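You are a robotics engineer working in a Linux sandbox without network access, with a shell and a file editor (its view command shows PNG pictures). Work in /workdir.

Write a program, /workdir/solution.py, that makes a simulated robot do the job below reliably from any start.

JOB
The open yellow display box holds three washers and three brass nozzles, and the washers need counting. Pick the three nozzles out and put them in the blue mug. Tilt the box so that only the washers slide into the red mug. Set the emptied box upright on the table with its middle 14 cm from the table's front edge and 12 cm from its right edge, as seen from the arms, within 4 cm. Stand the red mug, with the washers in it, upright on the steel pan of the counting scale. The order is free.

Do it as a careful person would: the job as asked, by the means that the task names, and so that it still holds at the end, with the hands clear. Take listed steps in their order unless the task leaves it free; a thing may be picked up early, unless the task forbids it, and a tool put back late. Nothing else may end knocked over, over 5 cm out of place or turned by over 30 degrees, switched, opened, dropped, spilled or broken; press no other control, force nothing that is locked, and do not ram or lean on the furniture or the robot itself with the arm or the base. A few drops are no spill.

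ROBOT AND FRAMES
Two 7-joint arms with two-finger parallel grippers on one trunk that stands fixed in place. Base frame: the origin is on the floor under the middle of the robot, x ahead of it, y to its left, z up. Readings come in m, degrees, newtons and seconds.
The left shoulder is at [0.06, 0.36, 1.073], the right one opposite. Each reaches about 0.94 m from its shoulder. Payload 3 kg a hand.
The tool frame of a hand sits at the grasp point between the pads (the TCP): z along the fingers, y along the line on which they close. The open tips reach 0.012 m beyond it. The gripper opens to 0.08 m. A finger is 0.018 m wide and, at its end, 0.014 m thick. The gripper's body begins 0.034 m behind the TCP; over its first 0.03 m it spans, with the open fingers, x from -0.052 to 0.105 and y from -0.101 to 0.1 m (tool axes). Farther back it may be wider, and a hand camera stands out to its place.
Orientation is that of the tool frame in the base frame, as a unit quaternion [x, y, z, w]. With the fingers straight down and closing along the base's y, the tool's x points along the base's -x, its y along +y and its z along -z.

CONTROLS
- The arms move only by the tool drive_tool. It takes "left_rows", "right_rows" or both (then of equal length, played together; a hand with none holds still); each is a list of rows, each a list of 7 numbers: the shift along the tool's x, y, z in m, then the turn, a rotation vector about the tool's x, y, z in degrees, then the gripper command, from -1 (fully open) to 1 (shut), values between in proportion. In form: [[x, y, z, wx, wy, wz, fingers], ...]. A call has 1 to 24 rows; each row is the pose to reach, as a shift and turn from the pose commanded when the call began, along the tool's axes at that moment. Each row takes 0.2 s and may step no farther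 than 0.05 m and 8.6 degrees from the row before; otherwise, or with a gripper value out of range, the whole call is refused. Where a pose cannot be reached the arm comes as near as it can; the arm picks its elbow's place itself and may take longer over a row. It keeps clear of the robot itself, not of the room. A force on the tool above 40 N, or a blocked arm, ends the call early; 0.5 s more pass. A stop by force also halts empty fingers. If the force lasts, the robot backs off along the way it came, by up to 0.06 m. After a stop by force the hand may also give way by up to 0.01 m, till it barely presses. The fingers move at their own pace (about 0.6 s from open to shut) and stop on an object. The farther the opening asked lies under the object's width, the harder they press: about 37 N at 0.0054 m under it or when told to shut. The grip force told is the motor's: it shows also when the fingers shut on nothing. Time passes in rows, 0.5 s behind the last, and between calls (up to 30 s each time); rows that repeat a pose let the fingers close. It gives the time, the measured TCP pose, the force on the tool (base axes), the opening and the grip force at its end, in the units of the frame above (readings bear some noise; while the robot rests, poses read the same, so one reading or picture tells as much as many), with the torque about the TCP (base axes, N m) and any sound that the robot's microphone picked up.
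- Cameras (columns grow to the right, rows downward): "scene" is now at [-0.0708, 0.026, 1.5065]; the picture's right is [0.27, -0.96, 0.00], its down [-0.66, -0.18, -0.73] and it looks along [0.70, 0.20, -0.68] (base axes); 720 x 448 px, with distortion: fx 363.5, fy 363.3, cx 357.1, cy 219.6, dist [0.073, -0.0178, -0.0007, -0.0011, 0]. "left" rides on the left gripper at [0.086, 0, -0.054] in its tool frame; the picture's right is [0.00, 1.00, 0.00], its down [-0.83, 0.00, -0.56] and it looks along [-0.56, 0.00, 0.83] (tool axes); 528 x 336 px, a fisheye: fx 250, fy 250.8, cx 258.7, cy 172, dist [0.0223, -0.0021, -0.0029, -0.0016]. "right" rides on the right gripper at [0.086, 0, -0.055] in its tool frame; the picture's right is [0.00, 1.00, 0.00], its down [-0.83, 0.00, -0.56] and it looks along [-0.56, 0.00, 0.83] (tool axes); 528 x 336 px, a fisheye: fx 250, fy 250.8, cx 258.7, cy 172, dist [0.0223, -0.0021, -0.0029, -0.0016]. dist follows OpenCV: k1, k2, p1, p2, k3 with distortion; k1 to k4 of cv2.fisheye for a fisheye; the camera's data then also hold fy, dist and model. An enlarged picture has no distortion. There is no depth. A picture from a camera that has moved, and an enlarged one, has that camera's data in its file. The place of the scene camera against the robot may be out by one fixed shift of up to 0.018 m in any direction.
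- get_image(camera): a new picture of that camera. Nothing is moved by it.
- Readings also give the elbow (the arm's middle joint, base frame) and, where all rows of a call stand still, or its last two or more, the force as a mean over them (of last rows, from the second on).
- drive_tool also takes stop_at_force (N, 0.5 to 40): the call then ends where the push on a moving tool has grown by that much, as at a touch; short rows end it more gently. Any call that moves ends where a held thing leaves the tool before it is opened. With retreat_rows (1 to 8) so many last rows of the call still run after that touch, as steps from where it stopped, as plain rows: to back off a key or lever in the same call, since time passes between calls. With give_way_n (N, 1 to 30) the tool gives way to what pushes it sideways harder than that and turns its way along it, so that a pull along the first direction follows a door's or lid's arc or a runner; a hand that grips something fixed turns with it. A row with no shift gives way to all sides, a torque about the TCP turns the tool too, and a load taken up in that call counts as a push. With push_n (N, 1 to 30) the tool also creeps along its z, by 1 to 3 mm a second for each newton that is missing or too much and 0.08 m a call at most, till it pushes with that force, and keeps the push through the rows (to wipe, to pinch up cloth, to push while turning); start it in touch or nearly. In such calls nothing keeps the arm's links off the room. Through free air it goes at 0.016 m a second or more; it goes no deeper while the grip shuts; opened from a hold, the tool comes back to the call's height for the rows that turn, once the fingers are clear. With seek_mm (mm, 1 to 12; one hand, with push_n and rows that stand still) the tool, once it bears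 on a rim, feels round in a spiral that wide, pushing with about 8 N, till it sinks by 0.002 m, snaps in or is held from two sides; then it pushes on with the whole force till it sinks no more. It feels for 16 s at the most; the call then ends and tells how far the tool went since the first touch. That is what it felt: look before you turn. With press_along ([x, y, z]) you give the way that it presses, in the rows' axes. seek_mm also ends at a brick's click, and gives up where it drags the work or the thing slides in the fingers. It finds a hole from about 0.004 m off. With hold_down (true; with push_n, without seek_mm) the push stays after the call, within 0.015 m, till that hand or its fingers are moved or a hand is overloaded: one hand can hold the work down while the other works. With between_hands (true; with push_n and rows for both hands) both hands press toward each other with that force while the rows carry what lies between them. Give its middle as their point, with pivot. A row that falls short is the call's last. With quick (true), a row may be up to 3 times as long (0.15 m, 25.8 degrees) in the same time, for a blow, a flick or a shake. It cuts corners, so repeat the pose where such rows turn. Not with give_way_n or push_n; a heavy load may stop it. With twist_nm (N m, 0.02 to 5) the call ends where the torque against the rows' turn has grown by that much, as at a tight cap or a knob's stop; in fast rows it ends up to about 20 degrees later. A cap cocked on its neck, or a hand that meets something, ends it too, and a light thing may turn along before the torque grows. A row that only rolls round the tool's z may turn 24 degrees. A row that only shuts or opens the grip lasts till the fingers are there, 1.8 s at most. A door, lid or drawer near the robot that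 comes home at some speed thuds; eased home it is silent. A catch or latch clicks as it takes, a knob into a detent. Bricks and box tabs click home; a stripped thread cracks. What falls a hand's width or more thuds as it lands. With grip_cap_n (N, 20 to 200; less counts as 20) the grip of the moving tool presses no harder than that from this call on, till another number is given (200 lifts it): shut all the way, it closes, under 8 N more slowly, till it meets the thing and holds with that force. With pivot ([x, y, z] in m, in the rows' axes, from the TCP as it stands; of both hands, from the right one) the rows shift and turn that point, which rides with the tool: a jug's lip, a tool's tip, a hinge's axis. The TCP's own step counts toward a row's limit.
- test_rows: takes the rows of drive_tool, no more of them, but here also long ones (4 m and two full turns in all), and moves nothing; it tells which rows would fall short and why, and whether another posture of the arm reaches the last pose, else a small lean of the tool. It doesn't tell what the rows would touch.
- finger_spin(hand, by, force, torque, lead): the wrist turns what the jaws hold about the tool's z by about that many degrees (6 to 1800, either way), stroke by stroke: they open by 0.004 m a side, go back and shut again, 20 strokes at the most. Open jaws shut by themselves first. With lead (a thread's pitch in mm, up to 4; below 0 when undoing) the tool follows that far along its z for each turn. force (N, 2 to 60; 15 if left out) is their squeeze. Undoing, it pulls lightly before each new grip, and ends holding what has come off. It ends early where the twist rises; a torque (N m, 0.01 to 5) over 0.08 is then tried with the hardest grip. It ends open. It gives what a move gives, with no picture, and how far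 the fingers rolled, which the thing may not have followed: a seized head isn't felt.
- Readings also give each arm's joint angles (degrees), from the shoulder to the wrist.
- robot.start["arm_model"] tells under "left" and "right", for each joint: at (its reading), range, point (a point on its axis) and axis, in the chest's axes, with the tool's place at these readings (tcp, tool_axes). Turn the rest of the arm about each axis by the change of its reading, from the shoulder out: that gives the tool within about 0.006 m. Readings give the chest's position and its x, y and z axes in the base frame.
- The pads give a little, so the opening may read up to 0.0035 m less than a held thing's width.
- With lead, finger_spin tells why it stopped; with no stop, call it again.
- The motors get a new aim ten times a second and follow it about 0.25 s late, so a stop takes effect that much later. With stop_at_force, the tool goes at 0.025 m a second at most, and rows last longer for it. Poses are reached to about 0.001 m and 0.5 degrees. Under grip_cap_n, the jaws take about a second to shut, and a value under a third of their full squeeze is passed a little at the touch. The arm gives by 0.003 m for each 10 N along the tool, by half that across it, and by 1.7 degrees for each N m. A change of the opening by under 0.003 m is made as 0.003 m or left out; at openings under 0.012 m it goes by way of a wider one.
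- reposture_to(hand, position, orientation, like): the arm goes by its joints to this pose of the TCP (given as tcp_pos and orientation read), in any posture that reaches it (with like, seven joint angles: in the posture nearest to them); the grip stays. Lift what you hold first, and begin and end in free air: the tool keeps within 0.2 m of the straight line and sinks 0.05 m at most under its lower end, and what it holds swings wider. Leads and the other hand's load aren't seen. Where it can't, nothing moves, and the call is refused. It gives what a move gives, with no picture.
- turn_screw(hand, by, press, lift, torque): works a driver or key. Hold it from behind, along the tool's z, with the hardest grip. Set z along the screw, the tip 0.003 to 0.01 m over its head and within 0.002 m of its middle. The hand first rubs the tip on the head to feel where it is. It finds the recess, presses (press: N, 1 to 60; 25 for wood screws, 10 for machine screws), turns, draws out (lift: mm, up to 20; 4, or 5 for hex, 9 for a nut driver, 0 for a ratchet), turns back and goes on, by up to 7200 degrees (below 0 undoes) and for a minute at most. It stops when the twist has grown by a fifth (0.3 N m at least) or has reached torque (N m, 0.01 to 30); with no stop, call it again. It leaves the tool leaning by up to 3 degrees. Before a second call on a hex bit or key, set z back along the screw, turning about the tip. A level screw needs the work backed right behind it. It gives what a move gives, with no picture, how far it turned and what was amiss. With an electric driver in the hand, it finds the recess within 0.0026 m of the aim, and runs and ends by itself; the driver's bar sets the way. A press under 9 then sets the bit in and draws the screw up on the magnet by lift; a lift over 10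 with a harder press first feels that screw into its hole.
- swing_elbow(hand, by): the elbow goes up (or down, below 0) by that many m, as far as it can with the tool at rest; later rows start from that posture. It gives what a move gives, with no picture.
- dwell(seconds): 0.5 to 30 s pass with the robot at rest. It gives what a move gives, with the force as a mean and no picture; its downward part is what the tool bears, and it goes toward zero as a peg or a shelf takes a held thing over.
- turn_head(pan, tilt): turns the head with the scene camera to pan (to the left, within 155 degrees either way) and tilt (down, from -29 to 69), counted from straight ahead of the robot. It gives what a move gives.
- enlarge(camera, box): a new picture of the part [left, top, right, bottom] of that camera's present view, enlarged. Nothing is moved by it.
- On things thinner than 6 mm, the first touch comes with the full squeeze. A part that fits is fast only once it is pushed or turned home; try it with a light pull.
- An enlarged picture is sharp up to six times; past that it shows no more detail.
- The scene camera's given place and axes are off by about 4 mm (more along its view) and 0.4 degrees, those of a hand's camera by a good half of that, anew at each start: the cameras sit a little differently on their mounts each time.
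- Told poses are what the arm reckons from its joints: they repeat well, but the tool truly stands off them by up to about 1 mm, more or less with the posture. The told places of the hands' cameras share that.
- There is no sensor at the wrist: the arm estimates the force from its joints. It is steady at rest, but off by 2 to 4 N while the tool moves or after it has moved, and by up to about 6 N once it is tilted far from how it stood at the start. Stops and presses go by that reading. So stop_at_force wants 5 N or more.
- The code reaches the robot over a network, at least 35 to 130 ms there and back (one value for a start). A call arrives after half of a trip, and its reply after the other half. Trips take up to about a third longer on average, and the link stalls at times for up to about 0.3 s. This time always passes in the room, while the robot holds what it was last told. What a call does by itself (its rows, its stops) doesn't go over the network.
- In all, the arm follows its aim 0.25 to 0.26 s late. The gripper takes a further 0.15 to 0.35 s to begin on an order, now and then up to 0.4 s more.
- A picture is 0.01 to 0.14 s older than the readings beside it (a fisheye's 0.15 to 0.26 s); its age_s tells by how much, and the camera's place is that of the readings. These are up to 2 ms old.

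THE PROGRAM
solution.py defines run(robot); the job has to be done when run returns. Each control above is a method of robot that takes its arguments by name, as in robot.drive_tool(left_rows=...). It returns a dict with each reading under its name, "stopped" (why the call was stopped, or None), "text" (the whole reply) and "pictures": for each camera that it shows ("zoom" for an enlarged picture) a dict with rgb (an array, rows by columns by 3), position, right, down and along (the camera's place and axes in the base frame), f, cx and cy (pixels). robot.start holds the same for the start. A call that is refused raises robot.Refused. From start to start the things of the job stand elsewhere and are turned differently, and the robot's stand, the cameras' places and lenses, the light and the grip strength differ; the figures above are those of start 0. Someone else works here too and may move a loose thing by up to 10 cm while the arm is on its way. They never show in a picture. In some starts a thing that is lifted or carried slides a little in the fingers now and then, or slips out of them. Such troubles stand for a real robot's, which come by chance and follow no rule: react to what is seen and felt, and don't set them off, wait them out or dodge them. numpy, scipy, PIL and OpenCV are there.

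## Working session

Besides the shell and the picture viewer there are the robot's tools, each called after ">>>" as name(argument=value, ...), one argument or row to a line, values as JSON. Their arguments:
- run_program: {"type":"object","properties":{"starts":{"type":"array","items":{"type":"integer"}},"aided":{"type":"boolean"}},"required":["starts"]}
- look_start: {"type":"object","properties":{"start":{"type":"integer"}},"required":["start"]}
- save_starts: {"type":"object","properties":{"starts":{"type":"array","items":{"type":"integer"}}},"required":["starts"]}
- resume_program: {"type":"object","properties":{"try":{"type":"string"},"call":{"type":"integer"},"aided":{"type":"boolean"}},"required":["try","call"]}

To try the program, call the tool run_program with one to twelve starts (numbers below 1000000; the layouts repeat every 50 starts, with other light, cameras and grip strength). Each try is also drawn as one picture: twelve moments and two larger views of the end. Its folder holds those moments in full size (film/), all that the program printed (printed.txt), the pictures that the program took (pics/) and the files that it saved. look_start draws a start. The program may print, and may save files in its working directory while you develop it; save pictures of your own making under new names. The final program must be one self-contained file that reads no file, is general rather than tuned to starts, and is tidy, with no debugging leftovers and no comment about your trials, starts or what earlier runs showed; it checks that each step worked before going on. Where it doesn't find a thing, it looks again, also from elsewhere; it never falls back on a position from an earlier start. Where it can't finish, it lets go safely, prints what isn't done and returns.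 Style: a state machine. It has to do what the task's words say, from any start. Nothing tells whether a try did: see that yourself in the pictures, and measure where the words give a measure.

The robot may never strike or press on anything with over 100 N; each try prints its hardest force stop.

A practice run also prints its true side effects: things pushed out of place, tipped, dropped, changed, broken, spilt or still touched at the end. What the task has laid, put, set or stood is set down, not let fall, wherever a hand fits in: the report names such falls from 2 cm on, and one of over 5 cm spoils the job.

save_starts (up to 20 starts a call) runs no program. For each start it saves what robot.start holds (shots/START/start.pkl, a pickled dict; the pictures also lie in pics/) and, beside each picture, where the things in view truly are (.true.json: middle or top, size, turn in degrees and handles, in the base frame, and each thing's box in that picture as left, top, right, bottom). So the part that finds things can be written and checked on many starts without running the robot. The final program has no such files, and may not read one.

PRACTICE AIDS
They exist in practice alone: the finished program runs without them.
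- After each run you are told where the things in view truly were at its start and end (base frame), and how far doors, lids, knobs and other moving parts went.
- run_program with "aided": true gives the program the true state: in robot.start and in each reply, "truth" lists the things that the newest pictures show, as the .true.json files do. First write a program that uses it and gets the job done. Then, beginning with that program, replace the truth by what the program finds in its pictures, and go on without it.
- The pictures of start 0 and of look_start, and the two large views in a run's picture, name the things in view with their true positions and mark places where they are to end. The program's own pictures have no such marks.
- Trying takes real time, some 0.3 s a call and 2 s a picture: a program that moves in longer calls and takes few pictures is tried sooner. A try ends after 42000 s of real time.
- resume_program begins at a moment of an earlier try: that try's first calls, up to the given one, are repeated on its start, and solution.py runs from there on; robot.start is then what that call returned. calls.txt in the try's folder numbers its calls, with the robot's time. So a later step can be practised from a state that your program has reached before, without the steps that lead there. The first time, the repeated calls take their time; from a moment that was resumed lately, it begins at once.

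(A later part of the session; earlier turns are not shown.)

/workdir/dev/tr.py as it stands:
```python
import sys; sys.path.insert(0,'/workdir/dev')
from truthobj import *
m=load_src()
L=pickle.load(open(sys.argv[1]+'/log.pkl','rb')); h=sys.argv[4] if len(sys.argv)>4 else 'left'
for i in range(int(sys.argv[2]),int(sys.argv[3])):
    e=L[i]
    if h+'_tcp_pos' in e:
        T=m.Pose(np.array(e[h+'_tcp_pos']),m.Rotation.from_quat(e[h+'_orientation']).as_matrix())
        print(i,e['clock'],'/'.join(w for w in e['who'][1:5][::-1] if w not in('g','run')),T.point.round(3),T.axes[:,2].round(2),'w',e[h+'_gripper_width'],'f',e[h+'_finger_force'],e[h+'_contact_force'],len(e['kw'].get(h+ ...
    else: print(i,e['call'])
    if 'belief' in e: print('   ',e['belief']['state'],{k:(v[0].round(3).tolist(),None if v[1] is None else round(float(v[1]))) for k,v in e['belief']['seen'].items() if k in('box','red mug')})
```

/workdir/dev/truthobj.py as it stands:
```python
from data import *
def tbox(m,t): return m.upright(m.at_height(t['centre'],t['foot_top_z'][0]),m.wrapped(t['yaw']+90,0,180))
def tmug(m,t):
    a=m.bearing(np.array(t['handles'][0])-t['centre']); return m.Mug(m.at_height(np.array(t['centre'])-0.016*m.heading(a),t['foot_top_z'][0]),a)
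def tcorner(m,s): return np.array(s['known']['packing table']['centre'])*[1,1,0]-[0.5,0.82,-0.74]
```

>>> run_program(
  starts=[69,71,73,74,75,77],
)

```text
start 69: the program ran to its end; ended at 470 s after 201 calls; force stops 0; side effects: none; picture: runs/043_start69/film.png
truly, at the start (base frame, m): glue nozzle middle [0.725, -0.07, 0.766], turned 90.0 degrees; enamel mug middle [0.589, 0.401, 0.78], turned -134.0 degrees; glue nozzle middle [0.735, -0.11, 0.766], turned 90.0 degrees; glue nozzle middle [0.725, -0.15, 0.766], turned 90.0 degrees; display box middle [0.73, -0.11, 0.765], turned -90.0 degrees; enamel mug middle [0.544, 0.139, 0.78], turned 156.0 degrees; washer middle [0.765, -0.15, 0.745], turned 90.0 degrees; washer middle [0.695, -0.11, 0.745], turned 90.0 degrees; washer middle [0.765, -0.07, 0.745], turned 90.0 degrees; packing table middle [0.85, 0.57, 0.37], turned 90.0 degrees; scale pan top [0.825, 0.19, 0.82], turned -90.0 degrees; counting scale article dial middle [0.67, 0.295, 0.801], turned to 0.0 degrees (shut 0.0, open 120.0); counting scale tare button middle [0.654, 0.19, 0.796], slid to -0.0 (shut 0.0, open 0.004); counting scale pan middle [0.825, 0.19, 0.819], slid to 0.0015 (shut 0.0, open 0.016); counting scale power switch middle [0.64, 0.075, 0.804], turned to -0.0 degrees (shut 0.0, open 56.0)
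truly, at the end (base frame, m): enamel mug middle [0.589, 0.401, 0.78], turned -134.0 degrees; glue nozzle middle [0.604, 0.423, 0.766], turned -121.0 degrees; display box middle [0.486, -0.128, 0.765], turned -88.0 degrees; enamel mug middle [0.82, 0.179, 0.86], turned -126.0 degrees; packing table middle [0.85, 0.57, 0.37], turned 90.0 degrees; scale pan top [0.825, 0.19, 0.819], turned -90.0 degrees
truly, parts that move: counting scale article dial turns from 0 (shut) to 120 (open) degrees: 0 at the start, 0 to 0 on the way, 0 at the end; counting scale tare button slides from 0 (shut) to 4 (open) mm: -0 at the start, -0 to -0 on the way, -0 at the end; counting scale pan slides from 0 (shut) to 16 (open) mm: 1.5 at the start, 1.5 to 4.1 on the way, 2.3 at the end; counting scale power switch turns from 0 (shut) to 56 (open) degrees: -0 at the start, -0 to -0 on the way, -0 at the end; bag sealer time dial turns from 0 (shut) to 140 (open) degrees: 0 at the start, 0 to 0 on the way, 0 at the end; bag sealer arm turns from 0 (shut) to 20 (open) degrees: -0 at the start, -0 to -0 on the way, -0 at the end
   note 128 307.7 ['heard: thud']
All steps are done. Only 2 of the washers can be told apart in the red mug, but none shows in the box or on the table.

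start 71: the program ran to its end; ended at 715 s after 301 calls; force stops 0; side effects: none; picture: runs/043_start71/film.png
truly, at the start (base frame, m): glue nozzle middle [0.725, -0.07, 0.766], turned 90.0 degrees; enamel mug middle [0.476, 0.465, 0.78], turned -160.0 degrees; glue nozzle middle [0.735, -0.11, 0.766], turned 90.0 degrees; glue nozzle middle [0.725, -0.15, 0.766], turned 90.0 degrees; display box middle [0.73, -0.11, 0.765], turned -90.0 degrees; enamel mug middle [0.428, 0.021, 0.78], turned -100.0 degrees; washer middle [0.765, -0.15, 0.745], turned 90.0 degrees; washer middle [0.765, -0.07, 0.745], turned 90.0 degrees; packing table middle [0.85, 0.57, 0.37], turned 90.0 degrees; scale pan top [0.825, 0.19, 0.82], turned -90.0 degrees; counting scale article dial middle [0.67, 0.295, 0.801], turned to 0.0 degrees (shut 0.0, open 120.0); counting scale tare button middle [0.654, 0.19, 0.796], slid to -0.0 (shut 0.0, open 0.004); counting scale power switch middle [0.64, 0.075, 0.804], turned to -0.0 degrees (shut 0.0, open 56.0)
truly, at the end (base frame, m): glue nozzle middle [0.498, 0.49, 0.766], turned -62.0 degrees; enamel mug middle [0.476, 0.465, 0.78], turned -160.0 degrees; display box middle [0.486, -0.136, 0.765], turned -90.0 degrees; enamel mug middle [0.82, 0.176, 0.86], turned -108.0 degrees; packing table middle [0.85, 0.57, 0.37], turned 90.0 degrees; scale pan top [0.825, 0.19, 0.819], turned -90.0 degrees
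truly, parts that move: counting scale article dial turns from 0 (shut) to 120 (open) degrees: 0 at the start, 0 to 0 on the way, 0 at the end; counting scale tare button slides from 0 (shut) to 4 (open) mm: -0 at the start, -0 to -0 on the way, -0 at the end; counting scale power switch turns from 0 (shut) to 56 (open) degrees: -0 at the start, -0 to -0 on the way, -0 at the end; counting scale pan slides from 0 (shut) to 16 (open) mm: 1.5 at the start, 1.5 to 4 on the way, 2.3 at the end; bag sealer time dial turns from 0 (shut) to 140 (open) degrees: 0 at the start, 0 to 0 on the way, 0 at the end; bag sealer arm turns from 0 (shut) to 20 (open) degrees: -0 at the start, -0 to -0 on the way, -0 at the end
   note 94 239.6 ['heard: thud', 'stopped in row 9 (left hand): the held thing left the tool; the commanded pose is now the measured one']
carry_nozzle: the left hand lost what it held
   note 125 304.8 ['stopped in row 5 (left hand): the held thing left the tool; the commanded pose is now the measured one']
carry_nozzle: the left hand lost what it held
drag_nozzle: a nozzle could not be gripped where it was and had to be drawn out
All steps are done. Only 2 of the washers can be told apart in the red mug, but none shows in the box or on the table.

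start 73: the program ran to its end; ended at 502 s after 219 calls; force stops 0; side effects: none; picture: runs/043_start73/film.png
truly, at the start (base frame, m): glue nozzle middle [0.775, -0.12, 0.766], turned 90.0 degrees; enamel mug middle [0.546, 0.334, 0.78], turned 18.0 degrees; glue nozzle middle [0.785, -0.16, 0.766], turned 90.0 degrees; glue nozzle middle [0.775, -0.2, 0.766], turned 90.0 degrees; display box middle [0.78, -0.16, 0.765], turned -90.0 degrees; enamel mug middle [0.52, 0.088, 0.78], turned 127.0 degrees; washer middle [0.815, -0.12, 0.745], turned 90.0 degrees; packing table middle [0.9, 0.52, 0.37], turned 90.0 degrees; scale pan top [0.875, 0.14, 0.82], turned -90.0 degrees; counting scale tare button middle [0.704, 0.14, 0.796], slid to -0.0 (shut 0.0, open 0.004); counting scale power switch middle [0.69, 0.025, 0.804], turned to -0.0 degrees (shut 0.0, open 56.0); counting scale article dial middle [0.72, 0.245, 0.801], turned to 0.0 degrees (shut 0.0, open 120.0)
truly, at the end (base frame, m): enamel mug middle [0.546, 0.333, 0.78], turned 18.0 degrees; glue nozzle middle [0.542, 0.344, 0.766], turned -119.0 degrees; display box middle [0.535, -0.18, 0.765], turned -90.0 degrees; enamel mug middle [0.863, 0.157, 0.86], turned 113.0 degrees; packing table middle [0.9, 0.52, 0.37], turned 90.0 degrees; scale pan top [0.875, 0.14, 0.819], turned -90.0 degrees
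truly, parts that move: counting scale tare button slides from 0 (shut) to 4 (open) mm: -0 at the start, -0 to -0 on the way, -0 at the end; counting scale power switch turns from 0 (shut) to 56 (open) degrees: -0 at the start, -0 to -0 on the way, -0 at the end; counting scale article dial turns from 0 (shut) to 120 (open) degrees: 0 at the start, 0 to 0 on the way, 0 at the end; counting scale pan slides from 0 (shut) to 16 (open) mm: 1.5 at the start, 1.5 to 4.1 on the way, 2.3 at the end; bag sealer time dial turns from 0 (shut) to 140 (open) degrees: 0 at the start, 0 to 0 on the way, 0 at the end; bag sealer arm turns from 0 (shut) to 20 (open) degrees: -0 at the start, -0 to -0 on the way, -0 at the end
   note 67 155.8 ['stopped in row 4 (left hand): the held thing left the tool; the commanded pose is now the measured one']
carry_nozzle: the left hand lost what it held
   note 146 344.5 ['heard: thud, thud, thud']
All steps are done. Only 2 of the washers can be told apart in the red mug, but none shows in the box or on the table.

start 74: the program ran to its end; ended at 461 s after 202 calls; force stops 0; side effects: none; picture: runs/043_start74/film.png
truly, at the start (base frame, m): glue nozzle middle [0.725, -0.12, 0.766], turned 90.0 degrees; enamel mug middle [0.639, 0.381, 0.78], turned 38.0 degrees; glue nozzle middle [0.735, -0.16, 0.766], turned 90.0 degrees; glue nozzle middle [0.725, -0.2, 0.766], turned 90.0 degrees; display box middle [0.73, -0.16, 0.765], turned -90.0 degrees; enamel mug middle [0.509, 0.132, 0.78], turned -75.0 degrees; washer middle [0.765, -0.2, 0.745], turned 90.0 degrees; washer middle [0.695, -0.16, 0.745], turned 90.0 degrees; washer middle [0.765, -0.12, 0.745], turned 90.0 degrees; packing table middle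 [0.85, 0.52, 0.37], turned 90.0 degrees; scale pan top [0.825, 0.14, 0.82], turned -90.0 degrees; counting scale article dial middle [0.67, 0.245, 0.801], turned to 0.0 degrees (shut 0.0, open 120.0); counting scale tare button middle [0.654, 0.14, 0.796], slid to -0.0 (shut 0.0, open 0.004); counting scale power switch middle [0.64, 0.025, 0.804], turned to -0.0 degrees (shut 0.0, open 56.0)
truly, at the end (base frame, m): enamel mug middle [0.638, 0.381, 0.78], turned 38.0 degrees; glue nozzle middle [0.634, 0.385, 0.766], turned -123.0 degrees; display box middle [0.488, -0.183, 0.765], turned -90.0 degrees; enamel mug middle [0.824, 0.128, 0.86], turned -89.0 degrees; packing table middle [0.85, 0.52, 0.37], turned 90.0 degrees; scale pan top [0.825, 0.14, 0.819], turned -90.0 degrees
truly, parts that move: counting scale article dial turns from 0 (shut) to 120 (open) degrees: 0 at the start, 0 to 0 on the way, 0 at the end; counting scale tare button slides from 0 (shut) to 4 (open) mm: -0 at the start, -0 to -0 on the way, -0 at the end; counting scale power switch turns from 0 (shut) to 56 (open) degrees: -0 at the start, -0 to -0 on the way, -0 at the end; counting scale pan slides from 0 (shut) to 16 (open) mm: 1.5 at the start, 1.5 to 4 on the way, 2.3 at the end; bag sealer time dial turns from 0 (shut) to 140 (open) degrees: 0 at the start, 0 to 0 on the way, 0 at the end; bag sealer arm turns from 0 (shut) to 20 (open) degrees: -0 at the start, -0 to -0 on the way, -0 at the end
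   note 128 301.0 ['heard: thud']
All steps are done. Only 2 of the washers can be told apart in the red mug, but none shows in the box or on the table.

start 75: the program ran to its end; ended at 476 s after 201 calls; force stops 0; side effects: none; picture: runs/043_start75/film.png
truly, at the start (base frame, m): glue nozzle middle [0.775, -0.12, 0.766], turned 90.0 degrees; enamel mug middle [0.555, 0.371, 0.78], turned 169.0 degrees; glue nozzle middle [0.785, -0.16, 0.766], turned 90.0 degrees; glue nozzle middle [0.775, -0.2, 0.766], turned 90.0 degrees; display box middle [0.78, -0.16, 0.765], turned -90.0 degrees; enamel mug middle [0.597, 0.075, 0.78], turned 6.0 degrees; washer middle [0.815, -0.2, 0.745], turned 90.0 degrees; washer middle [0.745, -0.16, 0.745], turned 90.0 degrees; washer middle [0.815, -0.12, 0.745], turned 90.0 degrees; packing table middle [0.9, 0.52, 0.37], turned 90.0 degrees; scale pan top [0.875, 0.14, 0.82], turned -90.0 degrees; counting scale power switch middle [0.69, 0.025, 0.804], turned to -0.0 degrees (shut 0.0, open 56.0); counting scale tare button middle [0.704, 0.14, 0.796], slid to -0.0 (shut 0.0, open 0.004); counting scale article dial middle [0.72, 0.245, 0.801], turned to 0.0 degrees (shut 0.0, open 120.0)
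truly, at the end (base frame, m): enamel mug middle [0.555, 0.371, 0.78], turned 169.0 degrees; glue nozzle middle [0.586, 0.381, 0.766], turned -119.0 degrees; display box middle [0.542, -0.178, 0.765], turned -90.0 degrees; enamel mug middle [0.867, 0.161, 0.86], turned 67.0 degrees; packing table middle [0.9, 0.52, 0.37], turned 90.0 degrees; scale pan top [0.875, 0.14, 0.819], turned -90.0 degrees
truly, parts that move: counting scale power switch turns from 0 (shut) to 56 (open) degrees: -0 at the start, -0 to -0 on the way, -0 at the end; counting scale tare button slides from 0 (shut) to 4 (open) mm: -0 at the start, -0 to -0 on the way, -0 at the end; counting scale article dial turns from 0 (shut) to 120 (open) degrees: 0 at the start, 0 to 0 on the way, 0 at the end; counting scale pan slides from 0 (shut) to 16 (open) mm: 1.5 at the start, 1.5 to 3.6 on the way, 2.3 at the end; bag sealer time dial turns from 0 (shut) to 140 (open) degrees: 0 at the start, 0 to 0 on the way, 0 at the end; bag sealer arm turns from 0 (shut) to 20 (open) degrees: -0 at the start, -0 to -0 on the way, -0 at the end
All steps are done. Only 2 of the washers can be told apart in the red mug, but none shows in the box or on the table.

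start 77: the program ran to its end; ended at 433 s after 172 calls; force stops 0; side effects: none; picture: runs/043_start77/film.png
truly, at the start (base frame, m): glue nozzle middle [0.675, -0.17, 0.766], turned 90.0 degrees; enamel mug middle [0.433, 0.208, 0.78], turned 139.0 degrees; glue nozzle middle [0.685, -0.21, 0.766], turned 90.0 degrees; glue nozzle middle [0.675, -0.25, 0.766], turned 90.0 degrees; display box middle [0.68, -0.21, 0.765], turned -90.0 degrees; enamel mug middle [0.387, -0.004, 0.78], turned -70.0 degrees; washer middle [0.715, -0.25, 0.745], turned 90.0 degrees; washer middle [0.645, -0.21, 0.745], turned 90.0 degrees; washer middle [0.715, -0.17, 0.745], turned 90.0 degrees; packing table middle [0.8, 0.47, 0.37], turned 90.0 degrees; scale pan top [0.775, 0.09, 0.82], turned -90.0 degrees; counting scale tare button middle [0.604, 0.09, 0.796], slid to -0.0 (shut 0.0, open 0.004); counting scale article dial middle [0.62, 0.195, 0.801], turned to 0.0 degrees (shut 0.0, open 120.0); counting scale power switch middle [0.59, -0.025, 0.804], turned to -0.0 degrees (shut 0.0, open 56.0); counting scale pan middle [0.775, 0.09, 0.819], slid to 0.0015 (shut 0.0, open 0.016)
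truly, at the end (base frame, m): enamel mug middle [0.433, 0.208, 0.78], turned 139.0 degrees; glue nozzle middle [0.457, 0.177, 0.766], turned 96.0 degrees; glue nozzle middle [0.451, 0.214, 0.766], turned 57.0 degrees; display box middle [0.442, -0.232, 0.765], turned -90.0 degrees; enamel mug middle [0.763, 0.083, 0.86], turned -109.0 degrees; packing table middle [0.8, 0.47, 0.37], turned 90.0 degrees; scale pan top [0.775, 0.09, 0.819], turned -90.0 degrees; bag sealer time dial middle [0.675, 0.615, 0.791], turned to 0.0 degrees (shut 0.0, open 140.0)
truly, parts that move: counting scale tare button slides from 0 (shut) to 4 (open) mm: -0 at the start, -0 to -0 on the way, -0 at the end; counting scale article dial turns from 0 (shut) to 120 (open) degrees: 0 at the start, 0 to 0 on the way, 0 at the end; counting scale power switch turns from 0 (shut) to 56 (open) degrees: -0 at the start, -0 to -0 on the way, -0 at the end; counting scale pan slides from 0 (shut) to 16 (open) mm: 1.5 at the start, 1.5 to 3.6 on the way, 2.3 at the end; bag sealer time dial turns from 0 (shut) to 140 (open) degrees: 0 at the start, 0 to 0 on the way, 0 at the end
   note 128 322.9 ['heard: thud']
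The job is done.
```

```bash
cd /workdir && cat dev/mugs.py && python dev/mugs.py runs/043_*; cat src/d_find.py | sed -n '/^def washer/,$p' | head -120
```

```text
"""montage of the last look into the blue mug and into the red mug, and the last box close-up, for each run"""
import sys; sys.path.insert(0,'/workdir/dev')
from data import *; from mont import mont
ims=[]
for r in sys.argv[1:]:
    S=[s for s in shots(r) if s['cam']=='zoom']
    for who in('count_nozzles','check_washers','inspect_box'):
        c=[s for s in S if who in s['who']]
        im=Image.open(c[-1]['file']).convert('RGB') if c else Image.new('RGB',(250,250))
        im.thumbnail((250,250)); W=Image.new('RGB',(250,250)); W.paste(im); ims.append(np.array(W))
mont(ims,6)
def washers_in_box(picture, box):
    return [place for place in find_washers(picture, box.point, 0.1, TABLE_Z + BOX_FLOOR, 0.3)
            if (np.abs(box.inverse().place(place)[:2]) < BOX_HALF - 0.008).all()]


def washers_in_mug(picture, mug):
    return find_washers(picture, mug.point, MUG_RADIUS, mug.point[2] + MUG_FLOOR, 0.34)


def washers_on_table(picture, middle, solids, pan):
    """Leaves out the strip along the scale, whose bolted feet look much like washers."""
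    return [place for place in find_washers(picture, middle, 0.15, TABLE_Z, 0.42)
            if clearance(place, solids) > 0.005 and scale_solid(pan).distance(place) > 0.02]


def camera_shift(pictures, box):
    """How far the camera sits off its place, in tool axes, from where the box shows from different sides."""
    fits = [fit_box(picture, box, box, np.array([0.02, 0.02, 0.02, 0, 0, 20])) for picture in pictures]
    if not all(fits):
        return None
    terms = np.vstack([np.c_[np.eye(3)[:, :2], -picture.tool.axes] for picture in pictures])
    return np.linalg.lstsq(terms, np.concatenate([fit.point - TABLE_Z * UP for fit in fits]), rcond=None)[0][2:]


def brass_in(picture, mug):
    """The share of the mug's floor that nozzles cover, as seen from above."""
    patch = Patch(mug.point, MUG_INNER, 0.001)
    yellow = picture.sample(picture.yellow, patch.points(mug.point[2] + 0.025))
    inside = np.linalg.norm(patch.offsets, axis=-1) < MUG_INNER - 0.003
    return float(np.mean(yellow[inside] > np.nanpercentile(yellow[inside], 15) + 0.17))
```

View /workdir/dev/m.png

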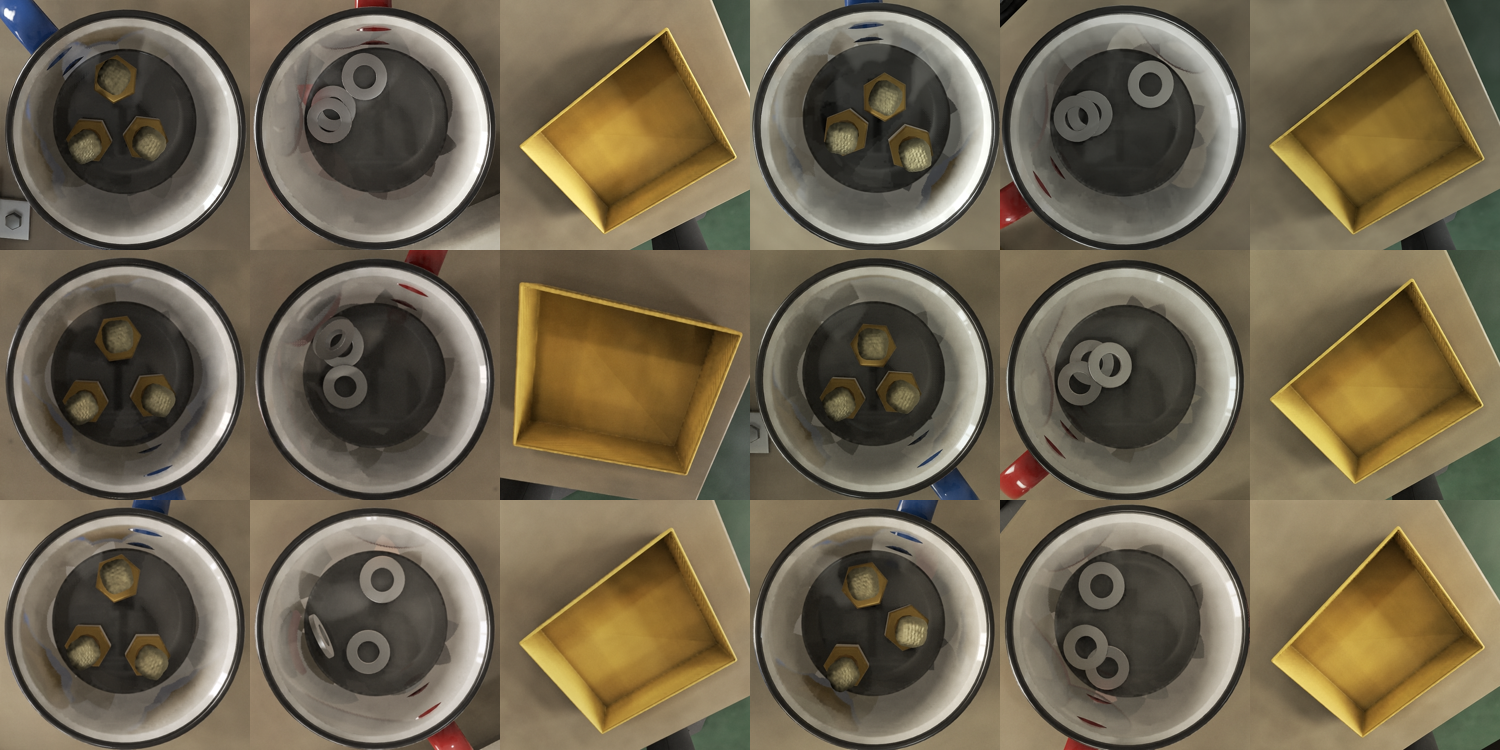

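>>> run_program(
  starts=[78,79,81,82,83,84,86,87,88,89],
)

```text
start 78: the program ran to its end; ended at 482 s after 202 calls; force stops 0; side effects: none; picture: runs/044_start78/film.png
truly, at the start (base frame, m): glue nozzle middle [0.725, -0.12, 0.766], turned 90.0 degrees; enamel mug middle [0.655, 0.389, 0.78], turned 9.0 degrees; glue nozzle middle [0.735, -0.16, 0.766], turned 90.0 degrees; glue nozzle middle [0.725, -0.2, 0.766], turned 90.0 degrees; display box middle [0.73, -0.16, 0.765], turned -90.0 degrees; enamel mug middle [0.417, 0.232, 0.78], turned -88.0 degrees; washer middle [0.765, -0.2, 0.745], turned 90.0 degrees; washer middle [0.695, -0.16, 0.745], turned 90.0 degrees; washer middle [0.765, -0.12, 0.745], turned 90.0 degrees; packing table middle [0.85, 0.52, 0.37], turned 90.0 degrees; scale pan top [0.825, 0.14, 0.82], turned -90.0 degrees; counting scale article dial middle [0.67, 0.245, 0.801], turned to 0.0 degrees (shut 0.0, open 120.0); counting scale tare button middle [0.654, 0.14, 0.796], slid to -0.0 (shut 0.0, open 0.004); counting scale power switch middle [0.64, 0.025, 0.804], turned to -0.0 degrees (shut 0.0, open 56.0); counting scale pan middle [0.825, 0.14, 0.819], slid to 0.0015 (shut 0.0, open 0.016)
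truly, at the end (base frame, m): glue nozzle middle [0.652, 0.405, 0.766], turned -125.0 degrees; enamel mug middle [0.655, 0.389, 0.78], turned 9.0 degrees; display box middle [0.494, -0.18, 0.765], turned -90.0 degrees; enamel mug middle [0.825, 0.154, 0.86], turned 71.0 degrees; packing table middle [0.85, 0.52, 0.37], turned 90.0 degrees; scale pan top [0.825, 0.14, 0.819], turned -90.0 degrees
truly, parts that move: counting scale article dial turns from 0 (shut) to 120 (open) degrees: 0 at the start, 0 to 0 on the way, 0 at the end; counting scale tare button slides from 0 (shut) to 4 (open) mm: -0 at the start, -0 to -0 on the way, -0 at the end; counting scale power switch turns from 0 (shut) to 56 (open) degrees: -0 at the start, -0 to -0 on the way, -0 at the end; counting scale pan slides from 0 (shut) to 16 (open) mm: 1.5 at the start, 1.5 to 4 on the way, 2.3 at the end; bag sealer time dial turns from 0 (shut) to 140 (open) degrees: 0 at the start, 0 to 0 on the way, 0 at the end; bag sealer arm turns from 0 (shut) to 20 (open) degrees: -0 at the start, -0 to -0 on the way, -0 at the end
   note 128 313.3 ['heard: thud']
All steps are done. Only 2 of the washers can be told apart in the red mug, but none shows in the box or on the table.

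start 79: the program ran to its end; ended at 469 s after 201 calls; force stops 0; side effects: none; picture: runs/044_start79/film.png
truly, at the start (base frame, m): glue nozzle middle [0.725, -0.12, 0.766], turned 90.0 degrees; enamel mug middle [0.519, 0.27, 0.78], turned 178.0 degrees; glue nozzle middle [0.735, -0.16, 0.766], turned 90.0 degrees; glue nozzle middle [0.725, -0.2, 0.766], turned 90.0 degrees; display box middle [0.73, -0.16, 0.765], turned -90.0 degrees; enamel mug middle [0.499, 0.09, 0.78], turned -173.0 degrees; washer middle [0.765, -0.2, 0.745], turned 90.0 degrees; washer middle [0.695, -0.16, 0.745], turned 90.0 degrees; washer middle [0.765, -0.12, 0.745], turned 90.0 degrees; packing table middle [0.85, 0.52, 0.37], turned 90.0 degrees; scale pan top [0.825, 0.14, 0.82], turned -90.0 degrees; counting scale article dial middle [0.67, 0.245, 0.801], turned to 0.0 degrees (shut 0.0, open 120.0); counting scale tare button middle [0.654, 0.14, 0.796], slid to -0.0 (shut 0.0, open 0.004); counting scale power switch middle [0.64, 0.025, 0.804], turned to -0.0 degrees (shut 0.0, open 56.0); counting scale pan middle [0.825, 0.14, 0.819], slid to 0.0015 (shut 0.0, open 0.016)
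truly, at the end (base frame, m): enamel mug middle [0.519, 0.269, 0.78], turned 178.0 degrees; glue nozzle middle [0.558, 0.262, 0.766], turned 114.0 degrees; glue nozzle middle [0.541, 0.286, 0.766], turned -140.0 degrees; display box middle [0.491, -0.18, 0.765], turned -90.0 degrees; enamel mug middle [0.812, 0.131, 0.86], turned -145.0 degrees; packing table middle [0.85, 0.52, 0.37], turned 90.0 degrees; scale pan top [0.825, 0.14, 0.819], turned -90.0 degrees
truly, parts that move: counting scale article dial turns from 0 (shut) to 120 (open) degrees: 0 at the start, 0 to 0 on the way, 0 at the end; counting scale tare button slides from 0 (shut) to 4 (open) mm: -0 at the start, -0 to -0 on the way, -0 at the end; counting scale power switch turns from 0 (shut) to 56 (open) degrees: -0 at the start, -0 to -0 on the way, -0 at the end; counting scale pan slides from 0 (shut) to 16 (open) mm: 1.5 at the start, 1.5 to 3.5 on the way, 2.3 at the end; bag sealer time dial turns from 0 (shut) to 140 (open) degrees: 0 at the start, 0 to 0 on the way, 0 at the end; bag sealer arm turns from 0 (shut) to 20 (open) degrees: -0 at the start, -0 to -0 on the way, -0 at the end
   note 128 308.2 ['heard: thud, thud']
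All steps are done. Only 2 of the washers can be told apart in the red mug, but none shows in the box or on the table.

start 81: the program ran to its end; ended at 454 s after 202 calls; force stops 0; side effects: none; picture: runs/044_start81/film.png
truly, at the start (base frame, m): glue nozzle middle [0.725, -0.12, 0.766], turned 90.0 degrees; enamel mug middle [0.422, 0.285, 0.78], turned -150.0 degrees; glue nozzle middle [0.735, -0.16, 0.766], turned 90.0 degrees; glue nozzle middle [0.725, -0.2, 0.766], turned 90.0 degrees; display box middle [0.73, -0.16, 0.765], turned -90.0 degrees; enamel mug middle [0.526, 0.046, 0.78], turned -21.0 degrees; washer middle [0.765, -0.2, 0.745], turned 90.0 degrees; washer middle [0.695, -0.16, 0.745], turned 90.0 degrees; washer middle [0.765, -0.12, 0.745], turned 90.0 degrees; packing table middle [0.85, 0.52, 0.37], turned 90.0 degrees; scale pan top [0.825, 0.14, 0.82], turned -90.0 degrees; counting scale article dial middle [0.67, 0.245, 0.801], turned to 0.0 degrees (shut 0.0, open 120.0); counting scale tare button middle [0.654, 0.14, 0.796], slid to -0.0 (shut 0.0, open 0.004); counting scale pan middle [0.825, 0.14, 0.819], slid to 0.0015 (shut 0.0, open 0.016); counting scale power switch middle [0.64, 0.025, 0.804], turned to -0.0 degrees (shut 0.0, open 56.0); glue stick middle [0.9, 0.37, 0.792], turned -117.0 degrees
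truly, at the end (base frame, m): enamel mug middle [0.422, 0.284, 0.78], turned -150.0 degrees; glue nozzle middle [0.44, 0.306, 0.766], turned -122.0 degrees; display box middle [0.485, -0.179, 0.765], turned -90.0 degrees; enamel mug middle [0.833, 0.132, 0.86], turned -37.0 degrees; packing table middle [0.85, 0.52, 0.37], turned 90.0 degrees; scale pan top [0.825, 0.14, 0.819], turned -90.0 degrees
truly, parts that move: counting scale article dial turns from 0 (shut) to 120 (open) degrees: 0 at the start, 0 to 0 on the way, 0 at the end; counting scale tare button slides from 0 (shut) to 4 (open) mm: -0 at the start, -0 to -0 on the way, -0 at the end; counting scale pan slides from 0 (shut) to 16 (open) mm: 1.5 at the start, 1.5 to 4.1 on the way, 2.3 at the end; counting scale power switch turns from 0 (shut) to 56 (open) degrees: -0 at the start, -0 to -0 on the way, -0 at the end; bag sealer time dial turns from 0 (shut) to 140 (open) degrees: 0 at the start, 0 to 0 on the way, 0 at the end; bag sealer arm turns from 0 (shut) to 20 (open) degrees: -0 at the start, -0 to -0 on the way, -0 at the end
   note 127 292.3 ['heard: thud, thud']
All steps are done. Only 2 of the washers can be told apart in the red mug, but none shows in the box or on the table.

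start 82: the program ran to its end; ended at 518 s after 224 calls; force stops 0; side effects: none; picture: runs/044_start82/film.png
truly, at the start (base frame, m): glue nozzle middle [0.775, -0.12, 0.766], turned 90.0 degrees; enamel mug middle [0.578, 0.4, 0.78], turned -174.0 degrees; glue nozzle middle [0.785, -0.16, 0.766], turned 90.0 degrees; glue nozzle middle [0.775, -0.2, 0.766], turned 90.0 degrees; display box middle [0.78, -0.16, 0.765], turned -90.0 degrees; enamel mug middle [0.446, 0.094, 0.78], turned 86.0 degrees; washer middle [0.745, -0.16, 0.745], turned 90.0 degrees; washer middle [0.815, -0.12, 0.745], turned 90.0 degrees; packing table middle [0.9, 0.52, 0.37], turned 90.0 degrees; scale pan top [0.875, 0.14, 0.82], turned -90.0 degrees; counting scale article dial middle [0.72, 0.245, 0.801], turned to 0.0 degrees (shut 0.0, open 120.0); counting scale tare button middle [0.704, 0.14, 0.796], slid to -0.0 (shut 0.0, open 0.004); counting scale power switch middle [0.69, 0.025, 0.804], turned to -0.0 degrees (shut 0.0, open 56.0); counting scale pan middle [0.875, 0.14, 0.819], slid to 0.0015 (shut 0.0, open 0.016)
truly, at the end (base frame, m): enamel mug middle [0.578, 0.399, 0.78], turned -174.0 degrees; glue nozzle middle [0.605, 0.414, 0.766], turned -124.0 degrees; display box middle [0.541, -0.181, 0.765], turned -90.0 degrees; enamel mug middle [0.862, 0.162, 0.86], turned 89.0 degrees; packing table middle [0.9, 0.52, 0.37], turned 90.0 degrees; scale pan top [0.875, 0.14, 0.819], turned -90.0 degrees
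truly, parts that move: counting scale article dial turns from 0 (shut) to 120 (open) degrees: 0 at the start, 0 to 0 on the way, 0 at the end; counting scale tare button slides from 0 (shut) to 4 (open) mm: -0 at the start, -0 to -0 on the way, -0 at the end; counting scale power switch turns from 0 (shut) to 56 (open) degrees: -0 at the start, -0 to -0 on the way, -0 at the end; counting scale pan slides from 0 (shut) to 16 (open) mm: 1.5 at the start, 1.5 to 4.3 on the way, 2.3 at the end; bag sealer time dial turns from 0 (shut) to 140 (open) degrees: 0 at the start, 0 to 0 on the way, 0 at the end; bag sealer arm turns from 0 (shut) to 20 (open) degrees: -0 at the start, -0 to -0 on the way, -0 at the end
   note 157 377.6 ['stopped in row 14 (left hand): the held thing left the tool; the commanded pose is now the measured one']
carry_mug: the left hand lost what it held
All steps are done. Only 2 of the washers can be told apart in the red mug, but none shows in the box or on the table.

start 83: the program ran to its end; ended at 417 s after 172 calls; force stops 0; side effects: none; picture: runs/044_start83/film.png
truly, at the start (base frame, m): glue nozzle middle [0.725, -0.17, 0.766], turned 90.0 degrees; enamel mug middle [0.454, 0.345, 0.78], turned 173.0 degrees; glue nozzle middle [0.735, -0.21, 0.766], turned 90.0 degrees; glue nozzle middle [0.725, -0.25, 0.766], turned 90.0 degrees; display box middle [0.73, -0.21, 0.765], turned -90.0 degrees; enamel mug middle [0.396, 0.041, 0.78], turned -99.0 degrees; washer middle [0.765, -0.25, 0.745], turned 90.0 degrees; washer middle [0.695, -0.21, 0.745], turned 90.0 degrees; washer middle [0.765, -0.17, 0.745], turned 90.0 degrees; packing table middle [0.85, 0.47, 0.37], turned 90.0 degrees; scale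 pan top [0.825, 0.09, 0.82], turned -90.0 degrees; counting scale article dial middle [0.67, 0.195, 0.801], turned to 0.0 degrees (shut 0.0, open 120.0); counting scale tare button middle [0.654, 0.09, 0.796], slid to -0.0 (shut 0.0, open 0.004); counting scale pan middle [0.825, 0.09, 0.819], slid to 0.0015 (shut 0.0, open 0.016); counting scale power switch middle [0.64, -0.025, 0.804], turned to -0.0 degrees (shut 0.0, open 56.0)
truly, at the end (base frame, m): enamel mug middle [0.454, 0.345, 0.78], turned 173.0 degrees; glue nozzle middle [0.483, 0.326, 0.766], turned 120.0 degrees; glue nozzle middle [0.479, 0.357, 0.766], turned -124.0 degrees; display box middle [0.487, -0.226, 0.765], turned -90.0 degrees; enamel mug middle [0.828, 0.109, 0.86], turned 61.0 degrees; packing table middle [0.85, 0.47, 0.37], turned 90.0 degrees; scale pan top [0.825, 0.09, 0.819], turned -90.0 degrees
truly, parts that move: counting scale article dial turns from 0 (shut) to 120 (open) degrees: 0 at the start, 0 to 0 on the way, 0 at the end; counting scale tare button slides from 0 (shut) to 4 (open) mm: -0 at the start, -0 to -0 on the way, -0 at the end; counting scale pan slides from 0 (shut) to 16 (open) mm: 1.5 at the start, 1.5 to 4 on the way, 2.3 at the end; counting scale power switch turns from 0 (shut) to 56 (open) degrees: -0 at the start, -0 to -0 on the way, -0 at the end; bag sealer time dial turns from 0 (shut) to 140 (open) degrees: 0 at the start, 0 to 0 on the way, 0 at the end
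   note 127 301.1 ['heard: thud']
The job is done.

start 84: the program ran to its end; ended at 428 s after 173 calls; force stops 0; side effects: none; picture: runs/044_start84/film.png
truly, at the start (base frame, m): glue nozzle middle [0.725, -0.12, 0.766], turned 90.0 degrees; enamel mug middle [0.439, 0.204, 0.78], turned 93.0 degrees; glue nozzle middle [0.735, -0.16, 0.766], turned 90.0 degrees; glue nozzle middle [0.725, -0.2, 0.766], turned 90.0 degrees; display box middle [0.73, -0.16, 0.765], turned -90.0 degrees; enamel mug middle [0.542, 0.002, 0.78], turned -88.0 degrees; washer middle [0.765, -0.2, 0.745], turned 90.0 degrees; washer middle [0.695, -0.16, 0.745], turned 90.0 degrees; washer middle [0.765, -0.12, 0.745], turned 90.0 degrees; packing table middle [0.85, 0.52, 0.37], turned 90.0 degrees; scale pan top [0.825, 0.14, 0.82], turned -90.0 degrees; counting scale tare button middle [0.654, 0.14, 0.796], slid to -0.0 (shut 0.0, open 0.004); counting scale article dial middle [0.67, 0.245, 0.801], turned to 0.0 degrees (shut 0.0, open 120.0); counting scale power switch middle [0.64, 0.025, 0.804], turned to -0.0 degrees (shut 0.0, open 56.0); counting scale pan middle [0.825, 0.14, 0.819], slid to 0.0015 (shut 0.0, open 0.016)
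truly, at the end (base frame, m): glue nozzle middle [0.449, 0.202, 0.766], turned 47.0 degrees; enamel mug middle [0.439, 0.204, 0.78], turned 93.0 degrees; glue nozzle middle [0.45, 0.171, 0.766], turned 118.0 degrees; display box middle [0.485, -0.179, 0.765], turned -90.0 degrees; enamel mug middle [0.838, 0.14, 0.86], turned -10.0 degrees; packing table middle [0.85, 0.52, 0.37], turned 90.0 degrees; scale pan top [0.825, 0.14, 0.819], turned -90.0 degrees
truly, parts that move: counting scale tare button slides from 0 (shut) to 4 (open) mm: -0 at the start, -0 to -0 on the way, -0 at the end; counting scale article dial turns from 0 (shut) to 120 (open) degrees: 0 at the start, 0 to 0 on the way, 0 at the end; counting scale power switch turns from 0 (shut) to 56 (open) degrees: -0 at the start, -0 to -0 on the way, -0 at the end; counting scale pan slides from 0 (shut) to 16 (open) mm: 1.5 at the start, 1.5 to 3.7 on the way, 2.3 at the end
   note 127 310.8 ['heard: thud']
The job is done.

start 86: the program ran to its end; ended at 557 s after 230 calls; force stops 0; side effects: none; picture: runs/044_start86/film.png
truly, at the start (base frame, m): glue nozzle middle [0.775, -0.07, 0.766], turned 90.0 degrees; enamel mug middle [0.539, 0.464, 0.78], turned 86.0 degrees; glue nozzle middle [0.785, -0.11, 0.766], turned 90.0 degrees; glue nozzle middle [0.775, -0.15, 0.766], turned 90.0 degrees; display box middle [0.78, -0.11, 0.765], turned -90.0 degrees; enamel mug middle [0.504, 0.029, 0.78], turned 23.0 degrees; washer middle [0.815, -0.15, 0.745], turned 90.0 degrees; washer middle [0.815, -0.07, 0.745], turned 90.0 degrees; packing table middle [0.9, 0.57, 0.37], turned 90.0 degrees; scale pan top [0.875, 0.19, 0.82], turned -90.0 degrees;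 counting scale article dial middle [0.72, 0.295, 0.801], turned to 0.0 degrees (shut 0.0, open 120.0); counting scale tare button middle [0.704, 0.19, 0.796], slid to -0.0 (shut 0.0, open 0.004); counting scale power switch middle [0.69, 0.075, 0.804], turned to -0.0 degrees (shut 0.0, open 56.0); counting scale pan middle [0.875, 0.19, 0.819], slid to 0.0015 (shut 0.0, open 0.016)
truly, at the end (base frame, m): enamel mug middle [0.539, 0.464, 0.78], turned 86.0 degrees; display box middle [0.541, -0.132, 0.765], turned -90.0 degrees; enamel mug middle [0.891, 0.187, 0.86], turned -4.0 degrees; packing table middle [0.9, 0.57, 0.37], turned 90.0 degrees; scale pan top [0.875, 0.19, 0.819], turned -90.0 degrees
truly, parts that move: counting scale article dial turns from 0 (shut) to 120 (open) degrees: 0 at the start, 0 to 0 on the way, 0 at the end; counting scale tare button slides from 0 (shut) to 4 (open) mm: -0 at the start, -0 to -0 on the way, -0 at the end; counting scale power switch turns from 0 (shut) to 56 (open) degrees: -0 at the start, -0 to -0 on the way, -0 at the end; counting scale pan slides from 0 (shut) to 16 (open) mm: 1.5 at the start, 1.5 to 4.4 on the way, 2.3 at the end; bag sealer time dial turns from 0 (shut) to 140 (open) degrees: 0 at the start, 0 to 0 on the way, 0 at the end
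   note 43 105.3 ['heard: thud', 'stopped in row 4 (left hand): the held thing left the tool; the commanded pose is now the measured one']
carry_nozzle: the left hand lost what it held
drag_nozzle: a nozzle could not be gripped where it was and had to be drawn out
   note 184 442.1 ['heard: thud, thud']
The job is done.

start 87: the program ran to its end; ended at 420 s after 169 calls; force stops 0; side effects: none; picture: runs/044_start87/film.png
truly, at the start (base frame, m): glue nozzle middle [0.725, -0.07, 0.766], turned 90.0 degrees; enamel mug middle [0.418, 0.452, 0.78], turned 34.0 degrees; glue nozzle middle [0.735, -0.11, 0.766], turned 90.0 degrees; glue nozzle middle [0.725, -0.15, 0.766], turned 90.0 degrees; display box middle [0.73, -0.11, 0.765], turned -90.0 degrees; enamel mug middle [0.41, 0.096, 0.78], turned 169.0 degrees; washer middle [0.765, -0.15, 0.745], turned 90.0 degrees; washer middle [0.695, -0.11, 0.745], turned 90.0 degrees; washer middle [0.765, -0.07, 0.745], turned 90.0 degrees; packing table middle [0.85, 0.57, 0.37], turned 90.0 degrees; scale pan top [0.825, 0.19, 0.82], turned -90.0 degrees; counting scale tare button middle [0.654, 0.19, 0.796], slid to -0.0 (shut 0.0, open 0.004); counting scale article dial middle [0.67, 0.295, 0.801], turned to 0.0 degrees (shut 0.0, open 120.0); counting scale power switch middle [0.64, 0.075, 0.804], turned to -0.0 degrees (shut 0.0, open 56.0); counting scale pan middle [0.825, 0.19, 0.819], slid to 0.0015 (shut 0.0, open 0.016)
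truly, at the end (base frame, m): enamel mug middle [0.418, 0.451, 0.78], turned 34.0 degrees; glue nozzle middle [0.414, 0.459, 0.766], turned -118.0 degrees; display box middle [0.49, -0.124, 0.765], turned -88.0 degrees; enamel mug middle [0.814, 0.206, 0.86], turned 112.0 degrees; packing table middle [0.85, 0.57, 0.37], turned 90.0 degrees; scale pan top [0.825, 0.19, 0.819], turned -90.0 degrees
truly, parts that move: counting scale tare button slides from 0 (shut) to 4 (open) mm: -0 at the start, -0 to -0 on the way, -0 at the end; counting scale article dial turns from 0 (shut) to 120 (open) degrees: 0 at the start, 0 to 0 on the way, 0 at the end; counting scale power switch turns from 0 (shut) to 56 (open) degrees: -0 at the start, -0 to -0 on the way, -0 at the end; counting scale pan slides from 0 (shut) to 16 (open) mm: 1.5 at the start, 1.5 to 4.1 on the way, 2.3 at the end; bag sealer time dial turns from 0 (shut) to 140 (open) degrees: 0 at the start, 0 to 0 on the way, 0 at the end
The job is done.

start 88: the program ran to its end; ended at 424 s after 175 calls; force stops 0; side effects: none; picture: runs/044_start88/film.png
truly, at the start (base frame, m): glue nozzle middle [0.725, -0.17, 0.766], turned 90.0 degrees; enamel mug middle [0.654, 0.316, 0.78], turned 76.0 degrees; glue nozzle middle [0.735, -0.21, 0.766], turned 90.0 degrees; glue nozzle middle [0.725, -0.25, 0.766], turned 90.0 degrees; display box middle [0.73, -0.21, 0.765], turned -90.0 degrees; enamel mug middle [0.441, 0.101, 0.78], turned -85.0 degrees; washer middle [0.765, -0.25, 0.745], turned 90.0 degrees; washer middle [0.695, -0.21, 0.745], turned 90.0 degrees; washer middle [0.765, -0.17, 0.745], turned 90.0 degrees; packing table middle [0.85, 0.47, 0.37],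 turned 90.0 degrees; scale pan top [0.825, 0.09, 0.82], turned -90.0 degrees; counting scale article dial middle [0.67, 0.195, 0.801], turned to 0.0 degrees (shut 0.0, open 120.0); counting scale tare button middle [0.654, 0.09, 0.796], slid to -0.0 (shut 0.0, open 0.004)
truly, at the end (base frame, m): enamel mug middle [0.654, 0.315, 0.78], turned 76.0 degrees; glue nozzle middle [0.656, 0.317, 0.766], turned -117.0 degrees; display box middle [0.491, -0.227, 0.765], turned -90.0 degrees; enamel mug middle [0.839, 0.111, 0.86], turned 46.0 degrees; packing table middle [0.85, 0.47, 0.37], turned 90.0 degrees; scale pan top [0.825, 0.09, 0.819], turned -90.0 degrees
truly, parts that move: counting scale article dial turns from 0 (shut) to 120 (open) degrees: 0 at the start, 0 to 0 on the way, 0 at the end; counting scale tare button slides from 0 (shut) to 4 (open) mm: -0 at the start, -0 to -0 on the way, -0 at the end; counting scale power switch turns from 0 (shut) to 56 (open) degrees: -0 at the start, -0 to -0 on the way, -0 at the end; counting scale pan slides from 0 (shut) to 16 (open) mm: 1.5 at the start, 1.5 to 4.2 on the way, 2.3 at the end
The job is done.

start 89: the program ran to its end; ended at 469 s after 200 calls; force stops 0; side effects: none; picture: runs/044_start89/film.png
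truly, at the start (base frame, m): glue nozzle middle [0.725, -0.07, 0.766], turned 90.0 degrees; enamel mug middle [0.676, 0.431, 0.78], turned 45.0 degrees; glue nozzle middle [0.735, -0.11, 0.766], turned 90.0 degrees; glue nozzle middle [0.725, -0.15, 0.766], turned 90.0 degrees; display box middle [0.73, -0.11, 0.765], turned -90.0 degrees; enamel mug middle [0.561, 0.117, 0.78], turned 11.0 degrees; washer middle [0.765, -0.15, 0.745], turned 90.0 degrees; washer middle [0.695, -0.11, 0.745], turned 90.0 degrees; washer middle [0.765, -0.07, 0.745], turned 90.0 degrees; packing table middle [0.85, 0.57, 0.37], turned 90.0 degrees; scale pan top [0.825, 0.19, 0.82], turned -90.0 degrees; counting scale article dial middle [0.67, 0.295, 0.801], turned to 0.0 degrees (shut 0.0, open 120.0); counting scale tare button middle [0.654, 0.19, 0.796], slid to -0.0 (shut 0.0, open 0.004); counting scale pan middle [0.825, 0.19, 0.819], slid to 0.0015 (shut 0.0, open 0.016); counting scale power switch middle [0.64, 0.075, 0.804], turned to -0.0 degrees (shut 0.0, open 56.0)
truly, at the end (base frame, m): enamel mug middle [0.676, 0.431, 0.78], turned 45.0 degrees; display box middle [0.486, -0.131, 0.765], turned -90.0 degrees; enamel mug middle [0.825, 0.207, 0.86], turned 87.0 degrees; packing table middle [0.85, 0.57, 0.37], turned 90.0 degrees; scale pan top [0.825, 0.19, 0.819], turned -90.0 degrees
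truly, parts that move: counting scale article dial turns from 0 (shut) to 120 (open) degrees: 0 at the start, 0 to 0 on the way, 0 at the end; counting scale tare button slides from 0 (shut) to 4 (open) mm: -0 at the start, -0 to -0 on the way, -0 at the end; counting scale pan slides from 0 (shut) to 16 (open) mm: 1.5 at the start, 1.5 to 3.9 on the way, 2.3 at the end; counting scale power switch turns from 0 (shut) to 56 (open) degrees: -0 at the start, -0 to -0 on the way, -0 at the end; bag sealer time dial turns from 0 (shut) to 140 (open) degrees: 0 at the start, 0 to 0 on the way, 0 at the end; bag sealer arm turns from 0 (shut) to 20 (open) degrees: -0 at the start, -0 to -0 on the way, -0 at the end
   note 127 306.2 ['heard: thud, thud']
All steps are done. Only 1 of the washers can be told apart in the red mug, but none shows in the box or on the table.
```

```bash
cd /workdir && python dev/mugs.py runs/044_*; python dev/tr.py runs/044_start82 152 160; cat runs/044_start82/states.txt
```

```text
152 365.5 carry_mug/open [0.478 0.058 0.915] [-0.23  0.16 -0.96] w 0.0263 f 0.1 [0.8, -2.1, 0.7] 2 
153 368.3 carry_mug/go/follow/play [0.411 0.059 0.878] [ 0. -0. -1.] w 0.0263 f 0.1 [-1.1, -1.9, 0.8] 11 
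154 get_image
155 372.1 take/feel/<genexpr>/play [0.411 0.062 0.808] [ 0. -0. -1.] w 0.0263 f 0.0 [-0.1, -1.5, -0.5] 6 
156 374.3 carry_mug/take/take [0.411 0.062 0.808] [ 0.    0.01 -1.  ] w 0.0043 f 22.1 [-0.7, -2.1, -0.3] 6 
157 377.6 carry_mug/follow/play [0.467 0.075 0.913] [-0. -0. -1.] w 0.0 f 15.5 [-0.7, -0.5, 2.3] 19 STOP
    carry_mug {'box': ([0.543, -0.179, 0.74], 0), 'red mug': ([0.445, 0.081, 0.74], 85)}
158 378.9 recover/release/open [0.467 0.075 0.913] [-0. -0. -1.] w 0.0079 f 0.1 [-0.6, -0.5, 1.9] 2 
159 380.3 release/move/follow/play [0.467 0.075 0.963] [-0. -0. -1.] w 0.0079 f 0.1 [-0.5, -0.5, 0.4] 4 
2:survey 10:inspect_box=3 17:fetch_box 29:inspect_box=3 37:pick_nozzle 43:carry_nozzle 46:lower_nozzle 50:count_nozzles=1,0.10 54:inspect_box=2 61:pick_nozzle 67:carry_nozzle 70:lower_nozzle 74:count_nozzles=2,0.20 79:inspect_box=1 86:pick_nozzle 92:carry_nozzle 96:lower_nozzle 100:count_nozzles=3,0.31 104:inspect_box=0 111:bring_box_to_mug 122:empty_box 130:set_box_down 138:inspect_box=0 146:check_washers 150:carry_mug 158:recover 161:survey 161:inspect_box=0 169:check_washers 173:seek_washers 201:carry_mug 217:inspect_box=0
```

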